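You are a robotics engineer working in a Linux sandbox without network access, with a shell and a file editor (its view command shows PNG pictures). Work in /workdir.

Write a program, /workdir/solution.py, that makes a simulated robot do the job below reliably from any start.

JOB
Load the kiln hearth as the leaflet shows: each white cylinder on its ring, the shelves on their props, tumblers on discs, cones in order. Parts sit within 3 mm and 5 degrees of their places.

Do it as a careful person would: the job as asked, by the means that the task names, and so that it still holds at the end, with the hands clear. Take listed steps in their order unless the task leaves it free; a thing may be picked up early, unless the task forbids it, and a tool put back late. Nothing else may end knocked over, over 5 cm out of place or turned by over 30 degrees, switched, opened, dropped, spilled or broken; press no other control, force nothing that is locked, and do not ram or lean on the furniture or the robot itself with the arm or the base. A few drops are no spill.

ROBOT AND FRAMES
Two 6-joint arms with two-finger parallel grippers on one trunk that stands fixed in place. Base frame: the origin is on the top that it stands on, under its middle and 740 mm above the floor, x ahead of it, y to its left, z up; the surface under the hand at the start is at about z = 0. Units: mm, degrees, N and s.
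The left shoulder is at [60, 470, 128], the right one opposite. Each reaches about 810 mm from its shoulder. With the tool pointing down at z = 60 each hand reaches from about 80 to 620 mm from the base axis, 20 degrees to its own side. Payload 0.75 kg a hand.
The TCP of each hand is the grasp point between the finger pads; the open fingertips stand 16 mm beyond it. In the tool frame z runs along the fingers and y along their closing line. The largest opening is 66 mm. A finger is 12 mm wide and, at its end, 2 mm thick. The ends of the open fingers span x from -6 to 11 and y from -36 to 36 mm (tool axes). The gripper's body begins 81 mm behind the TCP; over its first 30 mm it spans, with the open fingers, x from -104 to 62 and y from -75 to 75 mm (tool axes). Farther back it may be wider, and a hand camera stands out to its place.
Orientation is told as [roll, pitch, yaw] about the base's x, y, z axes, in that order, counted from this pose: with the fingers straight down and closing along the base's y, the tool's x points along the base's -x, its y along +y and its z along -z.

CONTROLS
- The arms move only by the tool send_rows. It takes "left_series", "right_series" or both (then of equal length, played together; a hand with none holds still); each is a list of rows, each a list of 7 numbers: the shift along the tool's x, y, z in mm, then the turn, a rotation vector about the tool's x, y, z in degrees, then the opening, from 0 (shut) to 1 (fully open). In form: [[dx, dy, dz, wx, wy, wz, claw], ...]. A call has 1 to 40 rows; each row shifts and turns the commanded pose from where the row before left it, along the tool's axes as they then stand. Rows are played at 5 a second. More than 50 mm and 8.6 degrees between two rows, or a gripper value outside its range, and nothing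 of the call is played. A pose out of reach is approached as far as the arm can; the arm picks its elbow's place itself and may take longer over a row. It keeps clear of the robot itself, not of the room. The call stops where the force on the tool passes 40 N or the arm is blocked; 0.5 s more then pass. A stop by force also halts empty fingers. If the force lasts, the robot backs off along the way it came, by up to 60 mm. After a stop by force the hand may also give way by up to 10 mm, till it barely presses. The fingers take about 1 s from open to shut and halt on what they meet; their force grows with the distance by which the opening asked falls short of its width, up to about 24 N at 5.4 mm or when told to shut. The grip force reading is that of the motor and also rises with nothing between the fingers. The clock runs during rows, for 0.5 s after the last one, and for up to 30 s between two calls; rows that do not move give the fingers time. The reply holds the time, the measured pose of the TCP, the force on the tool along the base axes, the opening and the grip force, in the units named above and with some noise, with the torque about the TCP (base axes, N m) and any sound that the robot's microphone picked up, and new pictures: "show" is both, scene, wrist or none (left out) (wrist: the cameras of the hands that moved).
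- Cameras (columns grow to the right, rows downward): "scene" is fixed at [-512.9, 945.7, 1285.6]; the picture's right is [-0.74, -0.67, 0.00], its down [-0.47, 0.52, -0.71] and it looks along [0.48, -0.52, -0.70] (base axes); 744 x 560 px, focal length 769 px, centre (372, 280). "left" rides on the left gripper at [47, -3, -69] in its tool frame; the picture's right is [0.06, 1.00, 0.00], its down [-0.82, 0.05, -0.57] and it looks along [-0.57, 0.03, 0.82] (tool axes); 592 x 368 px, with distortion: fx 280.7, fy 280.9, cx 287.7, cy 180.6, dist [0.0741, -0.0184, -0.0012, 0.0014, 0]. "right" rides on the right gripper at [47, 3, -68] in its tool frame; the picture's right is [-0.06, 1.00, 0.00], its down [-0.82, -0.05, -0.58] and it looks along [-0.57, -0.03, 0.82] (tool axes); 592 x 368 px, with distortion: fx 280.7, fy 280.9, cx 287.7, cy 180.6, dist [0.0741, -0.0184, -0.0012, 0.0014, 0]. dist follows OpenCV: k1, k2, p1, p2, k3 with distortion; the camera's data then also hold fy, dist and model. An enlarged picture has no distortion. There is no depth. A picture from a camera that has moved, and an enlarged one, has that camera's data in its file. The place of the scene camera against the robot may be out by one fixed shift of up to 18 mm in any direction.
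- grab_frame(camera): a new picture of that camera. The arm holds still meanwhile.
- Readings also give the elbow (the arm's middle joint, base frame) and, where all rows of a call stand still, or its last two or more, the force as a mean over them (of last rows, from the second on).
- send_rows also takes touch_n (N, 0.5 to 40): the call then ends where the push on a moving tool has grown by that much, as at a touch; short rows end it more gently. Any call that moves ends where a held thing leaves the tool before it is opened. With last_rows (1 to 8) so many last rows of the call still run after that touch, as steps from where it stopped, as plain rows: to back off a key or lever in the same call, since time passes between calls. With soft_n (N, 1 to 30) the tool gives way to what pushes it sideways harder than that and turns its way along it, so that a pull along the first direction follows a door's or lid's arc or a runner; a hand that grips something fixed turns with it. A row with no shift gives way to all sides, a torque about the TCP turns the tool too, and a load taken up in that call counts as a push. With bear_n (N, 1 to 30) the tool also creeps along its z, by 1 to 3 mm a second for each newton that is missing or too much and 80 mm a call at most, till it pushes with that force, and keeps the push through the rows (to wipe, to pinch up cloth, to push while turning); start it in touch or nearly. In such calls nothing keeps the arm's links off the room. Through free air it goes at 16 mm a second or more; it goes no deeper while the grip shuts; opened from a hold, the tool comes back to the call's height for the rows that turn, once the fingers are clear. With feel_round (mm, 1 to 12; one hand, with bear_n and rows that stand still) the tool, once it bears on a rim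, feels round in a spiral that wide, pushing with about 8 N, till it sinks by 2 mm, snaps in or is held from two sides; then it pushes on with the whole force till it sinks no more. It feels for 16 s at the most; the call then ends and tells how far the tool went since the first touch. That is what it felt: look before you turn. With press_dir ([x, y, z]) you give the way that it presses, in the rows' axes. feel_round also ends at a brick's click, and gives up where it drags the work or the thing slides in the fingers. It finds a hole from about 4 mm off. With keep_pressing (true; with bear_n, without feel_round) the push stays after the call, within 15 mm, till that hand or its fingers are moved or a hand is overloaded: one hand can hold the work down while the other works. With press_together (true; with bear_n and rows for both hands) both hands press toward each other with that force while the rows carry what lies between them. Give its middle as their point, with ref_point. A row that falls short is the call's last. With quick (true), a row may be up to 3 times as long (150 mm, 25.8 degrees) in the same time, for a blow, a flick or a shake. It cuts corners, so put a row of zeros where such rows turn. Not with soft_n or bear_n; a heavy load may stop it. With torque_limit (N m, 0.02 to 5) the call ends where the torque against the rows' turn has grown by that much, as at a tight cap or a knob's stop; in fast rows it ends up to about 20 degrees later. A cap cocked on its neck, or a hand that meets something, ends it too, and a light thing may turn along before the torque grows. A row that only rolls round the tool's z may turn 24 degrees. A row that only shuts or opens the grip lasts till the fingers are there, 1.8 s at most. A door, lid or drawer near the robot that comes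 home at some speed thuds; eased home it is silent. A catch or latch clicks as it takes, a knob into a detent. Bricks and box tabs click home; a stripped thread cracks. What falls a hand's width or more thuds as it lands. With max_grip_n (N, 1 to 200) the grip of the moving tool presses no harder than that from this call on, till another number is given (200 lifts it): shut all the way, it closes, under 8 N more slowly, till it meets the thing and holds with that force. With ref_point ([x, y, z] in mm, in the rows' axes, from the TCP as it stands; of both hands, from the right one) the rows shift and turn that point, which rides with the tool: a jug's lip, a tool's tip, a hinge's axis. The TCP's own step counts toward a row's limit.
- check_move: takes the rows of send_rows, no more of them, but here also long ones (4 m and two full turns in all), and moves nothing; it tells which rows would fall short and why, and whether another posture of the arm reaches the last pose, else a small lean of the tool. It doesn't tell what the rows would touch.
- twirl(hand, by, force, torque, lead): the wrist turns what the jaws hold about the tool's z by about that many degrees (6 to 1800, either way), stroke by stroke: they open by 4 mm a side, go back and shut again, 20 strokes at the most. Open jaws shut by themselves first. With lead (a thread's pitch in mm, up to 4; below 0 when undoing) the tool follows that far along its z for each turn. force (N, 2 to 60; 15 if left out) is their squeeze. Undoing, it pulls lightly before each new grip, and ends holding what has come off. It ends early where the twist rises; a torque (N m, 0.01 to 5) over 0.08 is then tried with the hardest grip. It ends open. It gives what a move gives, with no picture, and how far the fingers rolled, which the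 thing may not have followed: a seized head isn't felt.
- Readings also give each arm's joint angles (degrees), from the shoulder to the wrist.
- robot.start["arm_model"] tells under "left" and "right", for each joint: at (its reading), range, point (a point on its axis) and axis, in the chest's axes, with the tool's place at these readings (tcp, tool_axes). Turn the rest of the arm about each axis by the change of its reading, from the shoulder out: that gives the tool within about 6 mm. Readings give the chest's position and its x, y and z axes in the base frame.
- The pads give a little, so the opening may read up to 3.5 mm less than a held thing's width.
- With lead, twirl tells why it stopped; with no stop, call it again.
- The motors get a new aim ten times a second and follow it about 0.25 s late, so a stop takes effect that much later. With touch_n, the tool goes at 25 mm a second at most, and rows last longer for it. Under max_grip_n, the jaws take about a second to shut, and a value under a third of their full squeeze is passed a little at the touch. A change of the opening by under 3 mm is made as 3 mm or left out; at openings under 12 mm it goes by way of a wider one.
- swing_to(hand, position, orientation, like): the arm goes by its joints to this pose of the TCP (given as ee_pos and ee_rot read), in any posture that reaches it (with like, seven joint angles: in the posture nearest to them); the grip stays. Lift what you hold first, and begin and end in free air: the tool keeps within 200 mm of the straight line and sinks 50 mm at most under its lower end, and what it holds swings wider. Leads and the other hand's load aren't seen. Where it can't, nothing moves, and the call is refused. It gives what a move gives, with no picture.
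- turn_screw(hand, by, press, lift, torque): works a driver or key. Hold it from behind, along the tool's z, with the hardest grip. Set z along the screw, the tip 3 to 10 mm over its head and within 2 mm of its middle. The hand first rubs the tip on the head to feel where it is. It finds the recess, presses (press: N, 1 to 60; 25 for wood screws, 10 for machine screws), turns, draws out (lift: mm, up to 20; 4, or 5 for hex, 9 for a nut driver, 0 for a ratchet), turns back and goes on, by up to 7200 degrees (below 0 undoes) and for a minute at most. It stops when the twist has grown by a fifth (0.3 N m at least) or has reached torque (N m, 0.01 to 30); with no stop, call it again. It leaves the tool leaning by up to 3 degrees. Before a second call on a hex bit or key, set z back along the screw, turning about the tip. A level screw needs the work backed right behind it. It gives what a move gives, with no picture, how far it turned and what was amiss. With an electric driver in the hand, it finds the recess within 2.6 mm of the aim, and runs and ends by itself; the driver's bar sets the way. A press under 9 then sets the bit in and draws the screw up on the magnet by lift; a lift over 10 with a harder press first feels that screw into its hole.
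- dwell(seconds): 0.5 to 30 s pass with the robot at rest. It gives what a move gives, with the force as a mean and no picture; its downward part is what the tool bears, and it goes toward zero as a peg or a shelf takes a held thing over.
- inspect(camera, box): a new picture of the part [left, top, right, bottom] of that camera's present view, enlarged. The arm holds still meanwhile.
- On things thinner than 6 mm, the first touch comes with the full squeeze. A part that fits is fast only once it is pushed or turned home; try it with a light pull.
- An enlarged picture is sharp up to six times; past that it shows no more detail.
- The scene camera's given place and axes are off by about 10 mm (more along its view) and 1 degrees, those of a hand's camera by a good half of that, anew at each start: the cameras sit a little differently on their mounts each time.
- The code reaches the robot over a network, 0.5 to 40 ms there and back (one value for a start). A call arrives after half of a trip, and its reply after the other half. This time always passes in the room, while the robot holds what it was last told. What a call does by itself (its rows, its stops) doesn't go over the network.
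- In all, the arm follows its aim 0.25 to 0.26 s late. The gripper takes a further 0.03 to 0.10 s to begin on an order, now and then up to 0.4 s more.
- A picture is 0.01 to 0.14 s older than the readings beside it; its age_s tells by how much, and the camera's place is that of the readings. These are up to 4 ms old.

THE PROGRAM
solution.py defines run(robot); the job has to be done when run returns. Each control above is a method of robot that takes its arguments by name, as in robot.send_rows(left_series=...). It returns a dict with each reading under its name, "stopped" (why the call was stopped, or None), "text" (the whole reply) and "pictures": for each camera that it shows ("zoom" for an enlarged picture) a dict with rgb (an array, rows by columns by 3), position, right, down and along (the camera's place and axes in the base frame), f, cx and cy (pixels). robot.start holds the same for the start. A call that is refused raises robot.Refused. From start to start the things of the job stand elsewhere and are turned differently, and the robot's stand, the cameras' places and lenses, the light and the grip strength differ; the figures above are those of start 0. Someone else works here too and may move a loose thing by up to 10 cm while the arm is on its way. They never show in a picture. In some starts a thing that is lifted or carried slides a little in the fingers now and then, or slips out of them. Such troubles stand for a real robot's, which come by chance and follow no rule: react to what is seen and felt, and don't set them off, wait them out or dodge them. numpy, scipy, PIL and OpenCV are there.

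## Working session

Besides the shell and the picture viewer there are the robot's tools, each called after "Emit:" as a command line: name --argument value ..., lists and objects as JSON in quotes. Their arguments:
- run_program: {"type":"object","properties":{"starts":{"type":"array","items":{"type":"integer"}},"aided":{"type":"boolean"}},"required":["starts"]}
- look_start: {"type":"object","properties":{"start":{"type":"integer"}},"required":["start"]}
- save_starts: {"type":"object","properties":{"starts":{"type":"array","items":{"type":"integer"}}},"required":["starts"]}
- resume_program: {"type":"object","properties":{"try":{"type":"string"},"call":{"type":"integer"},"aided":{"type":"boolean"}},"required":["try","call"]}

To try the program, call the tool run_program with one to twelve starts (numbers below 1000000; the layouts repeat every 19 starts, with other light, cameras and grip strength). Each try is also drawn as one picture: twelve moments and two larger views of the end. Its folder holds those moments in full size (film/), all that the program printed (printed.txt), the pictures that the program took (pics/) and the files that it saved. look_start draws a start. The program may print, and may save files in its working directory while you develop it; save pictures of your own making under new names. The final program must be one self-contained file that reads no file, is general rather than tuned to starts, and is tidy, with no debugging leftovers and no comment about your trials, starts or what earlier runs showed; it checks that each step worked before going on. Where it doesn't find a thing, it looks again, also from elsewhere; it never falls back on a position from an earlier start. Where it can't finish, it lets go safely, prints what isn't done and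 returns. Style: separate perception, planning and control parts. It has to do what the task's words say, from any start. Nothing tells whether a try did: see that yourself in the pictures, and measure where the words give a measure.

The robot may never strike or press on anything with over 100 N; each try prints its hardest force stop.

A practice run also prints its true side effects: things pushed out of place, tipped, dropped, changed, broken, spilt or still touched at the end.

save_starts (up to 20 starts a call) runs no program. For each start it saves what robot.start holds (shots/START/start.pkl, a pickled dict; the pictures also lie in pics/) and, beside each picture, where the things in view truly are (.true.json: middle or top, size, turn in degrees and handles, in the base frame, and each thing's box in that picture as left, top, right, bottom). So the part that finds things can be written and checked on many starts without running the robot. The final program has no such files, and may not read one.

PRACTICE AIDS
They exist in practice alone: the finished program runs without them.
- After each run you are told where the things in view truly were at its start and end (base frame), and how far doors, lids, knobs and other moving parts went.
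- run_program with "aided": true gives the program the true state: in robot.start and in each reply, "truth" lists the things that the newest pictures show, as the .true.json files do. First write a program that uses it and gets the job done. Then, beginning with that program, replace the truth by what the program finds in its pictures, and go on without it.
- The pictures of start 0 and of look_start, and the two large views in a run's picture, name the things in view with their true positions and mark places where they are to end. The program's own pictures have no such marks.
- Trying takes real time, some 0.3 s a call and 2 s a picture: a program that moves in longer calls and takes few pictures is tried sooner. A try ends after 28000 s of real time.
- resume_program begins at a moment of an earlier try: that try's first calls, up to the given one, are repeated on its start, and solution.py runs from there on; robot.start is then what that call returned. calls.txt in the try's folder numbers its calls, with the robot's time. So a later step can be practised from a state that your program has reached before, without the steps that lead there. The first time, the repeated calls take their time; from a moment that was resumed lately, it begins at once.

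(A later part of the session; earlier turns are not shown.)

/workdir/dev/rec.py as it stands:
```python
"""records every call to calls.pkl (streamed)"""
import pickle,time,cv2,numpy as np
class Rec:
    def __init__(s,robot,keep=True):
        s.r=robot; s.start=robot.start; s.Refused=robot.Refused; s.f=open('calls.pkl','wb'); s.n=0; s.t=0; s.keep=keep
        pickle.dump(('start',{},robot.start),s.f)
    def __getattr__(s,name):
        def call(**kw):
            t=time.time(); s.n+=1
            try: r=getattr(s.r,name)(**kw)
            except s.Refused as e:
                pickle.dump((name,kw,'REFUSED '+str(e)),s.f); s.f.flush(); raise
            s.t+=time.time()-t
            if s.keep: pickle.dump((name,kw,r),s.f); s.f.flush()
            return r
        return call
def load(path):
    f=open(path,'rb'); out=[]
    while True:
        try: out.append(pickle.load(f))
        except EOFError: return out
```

View /workdir/pics/m.png

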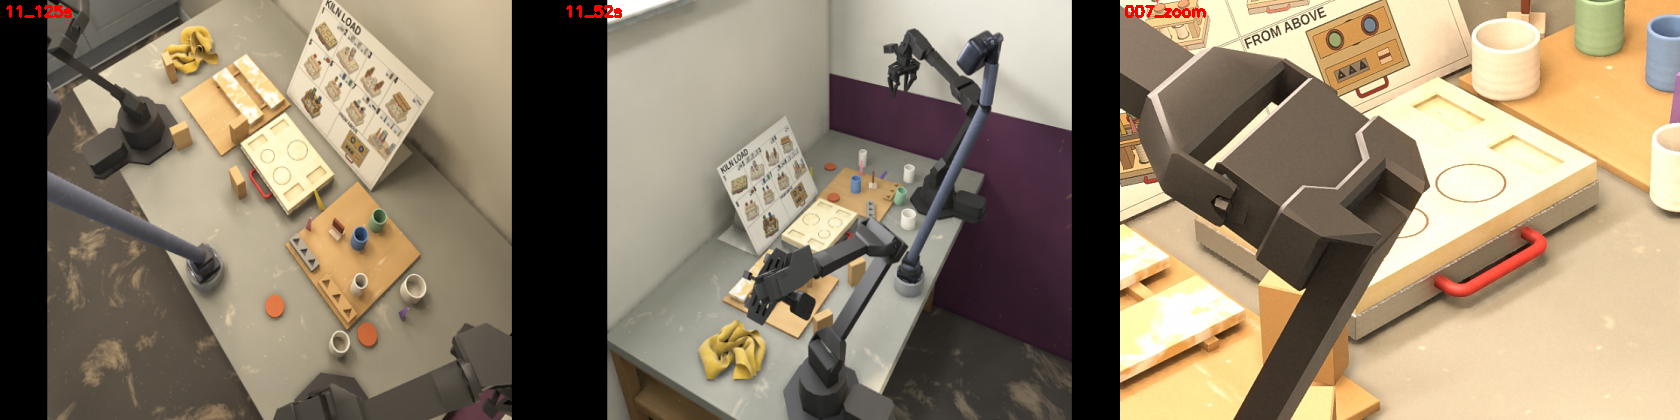

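```bash
cd /workdir; ls; wc -l src/*.py dev/*.py; cat solution.py
```

```text
data
dev
layouts.txt
pics
runs
shots
solution.py
src
start0
  285 src/a_geometry.py
  142 src/b1_robot.py
   24 src/b2_things.py
  235 src/c_vision.py
  161 src/d1_calibration.py
  103 src/e1_routes.py
  111 src/f1_arm.py
   64 src/g1_cell.py
  100 dev/kin.py
   43 dev/lib.py
   53 dev/m1.py
   36 dev/m2.py
   48 dev/m3.py
   27 dev/m4.py
   16 dev/mont.py
    9 dev/plot.py
   21 dev/rec.py
 1478 total
import sys; sys.path.insert(0,'/workdir/dev')
from lib import *
from rec import Rec
def run(robot):
    robot=Rec(robot,False); out=open('out.txt','w')
    import lib; CV=[]; old=lib.sight_hearth
    def sh(v,h,*a):
        s=old(v,h,*a); CV.append((pack(v),h.pose.copy(),s)); return s
    lib.sight_hearth=sh
    c=Cell(robot); c.calibrate(); S={'cv':CV,'hearth':c.hearth.pose,'sight':c.sightings,'models':[a.model for a in c.arms]}
    for a,seen in zip(c.arms,c.sightings):
        E=np.array([twist_between(a.model.camera(s.joints),c.hearth.pose@s.camera,c.hearth.position) for s in seen])
        print(a.hand,len(seen),np.linalg.norm(E[:,:3],axis=1),file=out)
    print(twist_between(c.scene.given,c.scene.pose),file=out)
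    S['scene']=[pack(c.scene.view(np.array([[x+i,y+j,z] for i in (-120,120) for j in (-120,120) for z in (0,70)]),1.0)) for x in (140,370,600) for y in (-560,-330,-100,130,360)]
    S['whole']=pack(c.scene.tiles(1)[0])
    S['leaf_scene']=[pack(c.scene.view(np.array([[x,c.hearth.position[1]+y+j,z] for x,z in xz for j in (-110,110)]),1.0)) for xz in (((500,0),(600,150)),((570,130),(680,300))) for y in (-110,110)]
    S['wrist']=[]
    for a in c.arms:
        for x,y in ((200,480),(200,250),(500,250),(520,480)):
            vs=c.look_from_above(a,np.array([x,y*a.side,20.])); S['wrist'].append([pack(v) for v in vs])
        tgt=np.array([c.hearth.position[0]+200,c.hearth.position[1]-110,70]); P=viewpoints(a.model,tgt,(300,),(50,60))
        cams=a.model.camera(P); P=P[(cams[:,0,2]>.7)]
        P=P[arm_clearance(a.model,P,66,c.obstacles(a))>=40]
        if len(P) and a.side<0:
            c.go(a,P[travel(a.joints,P).argmin()]); S['leaf_'+a.hand]=[pack(c.cameras[a].view(tgt+np.array([[0,-w,0],[0,w,0],[0,0,w],[0,0,-w]]),1)) for w in (150,90)]
        c.park(a)
    pickle.dump(S,open('survey.pkl','wb'))
```

```bash
cd /workdir; cat src/a_geometry.py src/b1_robot.py src/b2_things.py
```

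```text
"""Load the kiln hearth as the leaflet shows.

Sections: geometry, models of the things and of the robot, perception, planning, control, the job.
Lengths are in mm and angles in degrees. A pose is a 4 x 4 matrix; a twist is a shift followed by a
rotation vector, both along the base axes.
"""
import itertools
from dataclasses import dataclass, field
from functools import cached_property

import cv2
import numpy as np
from scipy.optimize import least_squares
from scipy.spatial import ConvexHull
from scipy.spatial.transform import Rotation

# ======================================================================================================
# Geometry
# ======================================================================================================

X, Y, Z = np.eye(3)


def unit(v):
    v = np.asarray(v, float)
    return v / np.maximum(np.linalg.norm(v, axis=-1, keepdims=True), 1e-12)


def cross(a, b):
    return a[..., [1, 2, 0]] * b[..., [2, 0, 1]] - a[..., [2, 0, 1]] * b[..., [1, 2, 0]]


def dot(a, b):
    return np.einsum("...i,...i->...", a, b)


def turn(rotation_vector):
    return cv2.Rodrigues(np.radians(np.asarray(rotation_vector, float)))[0]


def turn_vector(matrix):
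    return Rotation.from_matrix(matrix).as_rotvec(degrees=True)


def angle_between(a, b):
    return np.degrees(np.arccos(np.clip(dot(unit(a), unit(b)), -1, 1)))


def make_pose(rotation=np.eye(3), position=(0, 0, 0)):
    pose = np.eye(4)
    pose[:3, :3], pose[:3, 3] = rotation, position
    return pose


def flat_pose(x, y, z, yaw=0.0):
    return make_pose(turn(Z * yaw), (x, y, z))


def yaw_of(pose):
    return np.degrees(np.arctan2(pose[1, 0] - pose[0, 1], pose[0, 0] + pose[1, 1]))


def inverse(pose):
    return make_pose(pose[:3, :3].T, -pose[:3, :3].T @ pose[:3, 3])


def transform(pose, points):
    return points @ pose[:3, :3].T + pose[:3, 3]


def transform_each(poses, points):
    return points @ np.swapaxes(poses[:, :3, :3], 1, 2) + poses[:, None, :3, 3]


def shifted(poses, shift):
    poses = poses.copy()
    poses[..., :3, 3] += shift
    return poses


def motion(twist, pivot):
    """The rigid motion that turns about the pivot and shifts it by the twist."""
    rotation = turn(twist[3:])
    return make_pose(rotation, pivot + twist[:3] - rotation @ pivot)


def twist_between(start, end, pivot=None):
    """The twist about the pivot (the start's origin if none) that takes one pose to the other."""
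    pivot = start[:3, 3] if pivot is None else pivot
    change = end @ inverse(start)
    return np.concatenate([transform(change, pivot) - pivot, turn_vector(change[:3, :3])])


def blend(start, end, share):
    return motion(twist_between(start, end) * share, start[:3, 3]) @ start


def straight_line(start, end, spacing=8.0):
    steps = int(np.linalg.norm(twist_between(start, end) * [1, 1, 1, 3, 3, 3]) / spacing) + 1
    return np.array([blend(start, end, share) for share in np.linspace(0, 1, steps + 1)])


def rectangle(size_x, size_y, x=0.0, y=0.0):
    return np.array([[1, -1], [1, 1], [-1, 1], [-1, -1]]) * [size_x / 2, size_y / 2] + [x, y]


def polygon(radius, corners, x=0.0, y=0.0):
    angles = np.arange(corners) * 2 * np.pi / corners
    return np.column_stack([np.cos(angles), np.sin(angles)]) * radius + [x, y]


def at_height(outline, z):
    return np.column_stack([outline, np.full(len(outline), float(z))])


def along(start, end, spacing):
    count = max(2, int(round(np.linalg.norm(end - start) / spacing)))
    return start + np.outer((np.arange(count) + 0.5) / count, end - start)


class Solid:
    """A convex solid, as its corners and its faces' planes."""

    def __init__(self, corners):
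        hull = ConvexHull(corners)
        self.corners = np.asarray(corners, float)[hull.vertices]
        self.planes = np.unique(hull.equations.round(5) + 0.0, axis=0)
        self.triangles = np.asarray(corners, float)[hull.simplices]
        self.centre = (self.corners.min(0) + self.corners.max(0)) / 2
        self.radius = np.linalg.norm(self.corners - self.centre, axis=1).max()

    def distance(self, points):
        return (points @ self.planes[:, :3].T + self.planes[:, 3]).max(-1)

    def blocks(self, points, eye, margin):
        """Which points the solid, grown by the margin, hides from the eye."""
        rays = eye - points
        near = np.linalg.norm(cross(unit(rays), self.centre - points), axis=1) < self.radius + 2 * abs(margin)
        hidden = np.zeros(len(points), bool)
        if near.any():
            outside = points[near] @ self.planes[:, :3].T + self.planes[:, 3] - margin
            rate = rays[near] @ self.planes[:, :3].T
            crossing = -outside / np.where(np.abs(rate) < 1e-9, 1e-9, rate)
            enter = np.where(rate <= -1e-9, crossing, 0).max(1)
            leave = np.where(rate > -1e-9, crossing, 1).min(1)
            hidden[near] = np.maximum(enter, 0) < np.minimum(leave, 1)
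        return hidden

    @cached_property
    def surface(self):
        """Points spread over the surface, closer together on small solids."""
        points, spacing = [], max(3.5, self.radius / 6)
        for a, b, c in self.triangles:
            steps = int(np.ceil(max(map(np.linalg.norm, (b - a, c - a, c - b))) / spacing * 2))
            i, j = np.triu_indices(steps + 1)
            points.append(a + np.outer(i / steps, b - a) + np.outer(1 - j / steps, c - a))
        points = np.vstack(points)
        _, first = np.unique(np.floor(points / spacing), axis=0, return_index=True)
        return np.vstack([self.corners, points[first]])


def block(low, high):
    return Solid(np.array(list(itertools.product(*zip(low, high))), float))


class Shape:
    """A thing's model: convex solids, and samples of the edges that a camera can see on it.

    A sample has a core point, a tangent, the normals of the two faces that meet there, the radius by which
    the edge is rounded, a weight and, where it is known, the direction towards its brighter side.
    """

    def __init__(self, spacing=2.5):
        self.spacing = spacing
        self.solids = []
        self.samples = np.zeros((0, 18))

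    def add_edge(self, core, tangent, face_a, face_b, radius=0.0, weight=1.0, bright=(0, 0, 0), side=0):
        columns = [np.broadcast_to(v, core.shape) for v in (core, tangent, face_a, face_b, bright)]
        columns += [np.full((len(core), 1), float(v)) for v in (radius, weight, side)]
        self.samples = np.vstack([self.samples, np.hstack(columns)])
        return self

    def add_prism(self, bottom, top, radius=0.0, weights=(0.5, 1.0, 1.0)):
        """A solid between two outlines; the weights are those of its bottom, side and top edges."""
        self.solids.append(Solid(np.vstack([bottom, top])))
        axis = unit(cross(top[1] - top[0], top[2] - top[1]))
        walls = unit(cross(np.roll(bottom, -1, 0) - bottom, top - bottom))
        for i, wall in enumerate(walls):
            j = (i + 1) % len(walls)
            edges = ((bottom[i], bottom[j], -axis), (bottom[j], top[j], walls[j]), (top[i], top[j], axis))
            for (start, end, face), weight in zip(edges, weights):
                if weight:
                    inward = (wall + face) / (1 + wall @ face)
                    core = along(start, end, self.spacing) - radius * inward
                    self.add_edge(core, unit(end - start), wall, face, radius, weight)
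        return self

    def add_box(self, outline, low, high, radius=0.0, weights=(0.5, 1.0, 1.0)):
        return self.add_prism(at_height(outline, low), at_height(outline, high), radius, weights)

    def circle(self, radius, x, y, z):
        outward = at_height(polygon(1, int(2 * np.pi * radius / self.spacing)), 0)
        return outward * radius + [x, y, z], cross(Z, outward), outward

    def add_cylinder(self, radius, height, foot, lip, wall=0.0):
        """An upright cylinder about the origin with rounded foot and lip; hollow if a wall is given."""
        outline = polygon(radius, 20)
        self.solids.append(Solid(np.vstack([at_height(outline, -height / 2), at_height(outline, height / 2)])))
        core, tangent, outward = self.circle(radius - foot, 0, 0, foot - height / 2)
        self.add_edge(core, tangent, outward, -Z, foot, 0.7)
        core, tangent, outward = self.circle(radius - lip, 0, 0, height / 2 - lip)
        self.add_edge(core, tangent, outward, Z, lip)
        if wall:
            core, tangent, outward = self.circle(radius - wall + lip, 0, 0, height / 2 - lip)
            self.add_edge(core, tangent, -outward, Z, lip)
        axis = along(Z * (foot - height / 2), Z * (height / 2 - lip), self.spacing)
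        for side in (1, -1):
            self.add_edge(axis, Z, np.zeros(3), np.zeros(3), radius, side=side)
        return self

    def add_ring(self, radius, width, x, y, z):
        """A dark ring drawn on a level face."""
        for side in (1, -1):
            core, tangent, outward = self.circle(radius + side * width / 2, x, y, z)
            self.add_edge(core, tangent, Z, Z, bright=side * outward)
        return self

    def add_recess(self, outline, z, weight):
        """The mouth of a recess in a level face."""
        corners = at_height(outline, z)
        for start, end in zip(corners, np.roll(corners, -1, 0)):
            tangent = unit(end - start)
            self.add_edge(along(start, end, self.spacing), tangent, Z, Z, 0, weight, cross(tangent, Z))
        return self

    @property
    def corners(self):
        return np.vstack([solid.corners for solid in self.solids])

    def thinned(self, count):
        """The same shape with at most so many edge samples."""
        thin = Shape(self.spacing)
        thin.solids = self.solids
        thin.samples = self.samples[np.unique(np.linspace(0, len(self.samples) - 1, count).astype(int))]
        return thin

    def edges_seen_from(self, eye):
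        """The samples as seen from an eye in the shape's frame, and which of them face it."""
        core, tangent, face_a, face_b, bright = (self.samples[:, i:i + 3] for i in range(0, 15, 3))
        radius, weight, side = self.samples[:, 15:].T
        sight = unit(eye[..., None, :] - core)
        a, b = dot(face_a, sight), dot(face_b, sight)
        across = unit(cross(np.broadcast_to(tangent, sight.shape), sight))
        middle = unit(face_a + face_b)
        outward = across * np.where(side != 0, side, np.sign(dot(across, middle)))[..., None]
        outline = (a * b < 0) | (side != 0)
        crease = (a > 0.03) & (b > 0.03)
        points = core + radius[:, None] * np.where(outline[..., None], outward, middle)
        weight = weight * np.where(outline, 1.0, np.where(radius > 0.7, 0.3, 1.0) * crease)
        return points, tangent, outward * outline[..., None], bright, weight


@dataclass(eq=False)
class Body:
    """A shape at a pose."""
    shape: Shape
    pose: np.ndarray

    @property
    def position(self):
        return self.pose[:3, 3]

    @property
    def corners(self):
        return transform(self.pose, self.shape.corners)

    def hides(self, points, eye, margin):
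        local = inverse(self.pose)
        points, eye = transform(local, points), transform(local, eye)
        return np.any([solid.blocks(points, eye, margin) for solid in self.shape.solids], axis=0)

    def distance(self, points):
        points = transform(inverse(self.pose), points)
        return np.min([solid.distance(points) for solid in self.shape.solids], axis=0)


# ======================================================================================================
# Models: the robot
# ======================================================================================================

SIDES = {"left": 1, "right": -1}
WIDEST = 66.0          # the gripper's largest opening
FINGERTIP = 16.0       # how far the fingertips stand beyond the TCP
WRIST = 200.0          # from the wrist's centre to the TCP
UPPER_ARM, FOREARM, ELBOW_CRANK = np.hypot(60, 300), 300.0, np.degrees(np.arctan2(60, 300))
JOINT_STEPS = np.array([[0, 0, 0], [0, 0, 0], [60, 0, 300], [200, 0, 0], [100, 0, 0], [105, 0, 0]], float)
JOINT_AXES = (2, 1, 1, 0, 1, 0)
FLANGE = make_pose(turn(Y * 90), X * 95)
USABLE_JOINTS = np.array([[-110, -85, 26, -115, 14, -165], [73, 64, 165, 115, 118, 165]], float)
PARKED = np.array([-20, -25, 95, 0, 100, 0], float)


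def shoulder(side):
    return np.array([60.0, 470.0 * side, 128.0])


def axis_turns(axis, angles):
    """Poses that turn about a coordinate axis."""
    i, j = (axis + 1) % 3, (axis + 2) % 3
    poses = np.tile(np.eye(4), (*np.shape(angles), 1, 1))
    poses[..., i, i] = poses[..., j, j] = np.cos(np.radians(angles))
    poses[..., j, i] = np.sin(np.radians(angles))
    poses[..., i, j] = -poses[..., j, i]
    return poses


def joint_signs(side):
    return np.array([-side, 1, 1, -side, 1, -side])


def link_frames(side, joints):
    """The poses of the six links and of the tool, for one or many rows of joint angles."""
    angles = joints * joint_signs(side) - [0, 0, 90, 0, 0, 0]
    frames = [make_pose(position=shoulder(side))]
    for index, (axis, step) in enumerate(zip(JOINT_AXES, JOINT_STEPS)):
        link = axis_turns(axis, angles[..., index])
        link[..., :3, 3] = step
        frames.append(frames[-1] @ link)
    return np.stack([*frames[1:], frames[-1] @ FLANGE], axis=-3)


def solve_joints(side, tools):
    """The joint angles, elbow up and wrist bent down, for one or many tool poses; NaN where out of reach."""
    x, y, z = np.moveaxis(tools[..., :3, 3] - WRIST * tools[..., :3, 2] - shoulder(side), -1, 0)
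    cosine = (x * x + y * y + z * z - UPPER_ARM ** 2 - FOREARM ** 2) / (2 * UPPER_ARM * FOREARM)
    bend = np.arccos(np.where(np.abs(cosine) < 1, cosine, np.nan))
    lean = np.arctan2(np.hypot(x, y), z) - np.arctan2(FOREARM * np.sin(bend), UPPER_ARM + FOREARM * cosine)
    waist, lean, bend = np.degrees([np.arctan2(y, x), lean, bend])
    forearm = axis_turns(2, waist) @ axis_turns(1, lean + bend - 90)
    wrist = np.swapaxes(forearm[..., :3, :3], -1, -2) @ tools[..., :3, :3] @ FLANGE[:3, :3].T
    twist, pitch, roll = np.degrees([np.arctan2(wrist[..., 1, 0], -wrist[..., 2, 0]),
                                     np.arccos(np.clip(wrist[..., 0, 0], -1, 1)),
                                     np.arctan2(wrist[..., 0, 1], wrist[..., 0, 2])])
    return np.stack([waist, lean - ELBOW_CRANK, bend + ELBOW_CRANK, twist, pitch, roll], -1) * joint_signs(side)


def joint_room(joints):
    """The least angle that any joint has left within its usable range; negative outside of it."""
    room = np.minimum(joints - USABLE_JOINTS[0], USABLE_JOINTS[1] - joints).min(-1)
    return np.nan_to_num(room, nan=-90.0)


class ArmModel:
    """Where an arm's tool and camera truly are, given the angles that its motors read.

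    The errors are: six joint offsets, six joint sags, the base's twist and the camera mount's twist.
    """

    SPREAD = np.array([3] * 6 + [0.01, 0.5, 0.5, 0.5, 0.5, 0.01] + [4, 4, 3, 0.5, 0.5, 0.5] + [5] * 3 + [0.7] * 3)

    def __init__(self, side, mount, errors=np.zeros(24)):
        self.side, self.given_mount, self.errors = side, mount, errors
        self.base = motion(errors[12:18], shoulder(side) * [1, 1, 0])
        self.mount = mount @ motion(errors[18:], np.zeros(3))

    def offsets(self, joints):
        frames = link_frames(self.side, joints)
        axes = np.stack([frames[..., i, :3, axis] for i, axis in enumerate(JOINT_AXES)], -2)
        weight = frames[..., 6:, :3, 3] - 110 * frames[..., 6:, :3, 2]
        levers = cross(weight - frames[..., :6, :3, 3], -Z)
        return self.errors[:6] + self.errors[6:12] * dot(axes, levers) * joint_signs(self.side) / 400

    def frames(self, joints):
        return self.base @ link_frames(self.side, joints + self.offsets(joints))

    def tool(self, joints):
        return self.frames(joints)[..., 6, :, :]

    def camera(self, joints):
        return self.tool(joints) @ self.mount

    def joints(self, tools):
        true = solve_joints(self.side, inverse(self.base) @ tools)
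        return true - self.offsets(true - self.offsets(true))


def solids_shape(*solids):
    shape = Shape()
    shape.solids = list(solids)
    return shape


def finger_section(z, x_from, x_to, inner, outer):
    return [[x, y, z] for x in (x_from, x_to) for y in (inner, outer)]


FINGER = solids_shape(
    Solid(finger_section(16, -3, 6, 0, 2.5) + finger_section(-8, -14, 17, 1, 13)),
    Solid(finger_section(-8, -14, 17, 1, 13) + finger_section(-50, -34, 38, 3, 31)),
    block((-36, -8, -81), (40, 31, -50)))
OTHER_FINGER = solids_shape(*(Solid(solid.corners * [1, -1, 1]) for solid in FINGER.solids))
PALM = solids_shape(block((-42, -76, -112), (42, 76, -80)), block((38, -16, -92), (66, 16, -60)),
                    block((-106, -26, -158), (-40, 26, -100)), block((-45, -32, -170), (30, 32, -110)))
LINKS = {1: solids_shape(block((-24, -36, 110), (24, 36, 325)), block((0, -48, 272), (88, 48, 328))),
         2: solids_shape(block((-25, -48, -24), (70, 48, 24)), block((70, -24, -20), (205, 24, 20))),
         3: solids_shape(block((-5, -40, -26), (125, 40, 26))),
         4: solids_shape(block((-20, -36, -30), (75, 36, 62)))}
PEDESTAL = solids_shape(Solid(np.vstack([at_height(polygon(112, 16), z) for z in (0, 22)])),
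                        Solid(np.vstack([at_height(polygon(78, 16), z) for z in (0, 82)])),
                        Solid(np.vstack([at_height(polygon(60, 12), z) for z in (0, 170)])),
                        block((-200, -55, 0), (0, 55, 72)))
MAST = solids_shape(Solid(np.vstack([at_height(polygon(48, 16), z) for z in (0, 40)])),
                    Solid(np.vstack([at_height(polygon(38, 12), z) for z in (0, 110)])))
STAND = [Body(PEDESTAL, make_pose(position=shoulder(side) * [1, 1, 0])) for side in SIDES.values()]
STAND.append(Body(MAST, np.eye(4)))


def finger_bodies(tool, opening):
    return [Body(FINGER, tool @ make_pose(position=Y * opening / 2)),
            Body(OTHER_FINGER, tool @ make_pose(position=-Y * opening / 2))]


def arm_bodies(frames, opening):
    """An arm's links, palm and fingers."""
    links = [Body(shape, frames[..., index, :, :]) for index, shape in LINKS.items()]
    return [*links, Body(PALM, frames[..., 6, :, :]), *finger_bodies(frames[..., 6, :, :], opening)]


# ======================================================================================================
# Models: the things of the job, and the leaflet's plan
# ======================================================================================================

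HEARTH_TOP = 46.0
RINGS = {"wide": (31, 43, 0), "narrow": (21, -43, 40), "medium": (26, -43, -34)}
POCKETS = [(x, y) for x in (43, -43) for y in (94, -94)]


def hearth_shape():
    """The hearth; its x points to the rear, its origin lies on the table under the plate's middle."""
    shape = Shape(3.0).add_box(rectangle(176, 250), 26, HEARTH_TOP, 0, (0, 1, 1))
    for radius, x, y in RINGS.values():
        shape.add_ring(radius, 1.8, x, y, HEARTH_TOP)
    for x, y in POCKETS:
        shape.add_recess(rectangle(58.5, 30.4, x, y), HEARTH_TOP, 0.5)
    shape.solids += [block((-90, -127, 0), (90, 127, 26)), block((-120, -50, 5), (-90, 50, 22))]
    return shape


HEARTH = hearth_shape()
TABLE = Body(solids_shape(block((-2000, -2000, -100), (2000, 2000, 0))), np.eye(4))
```

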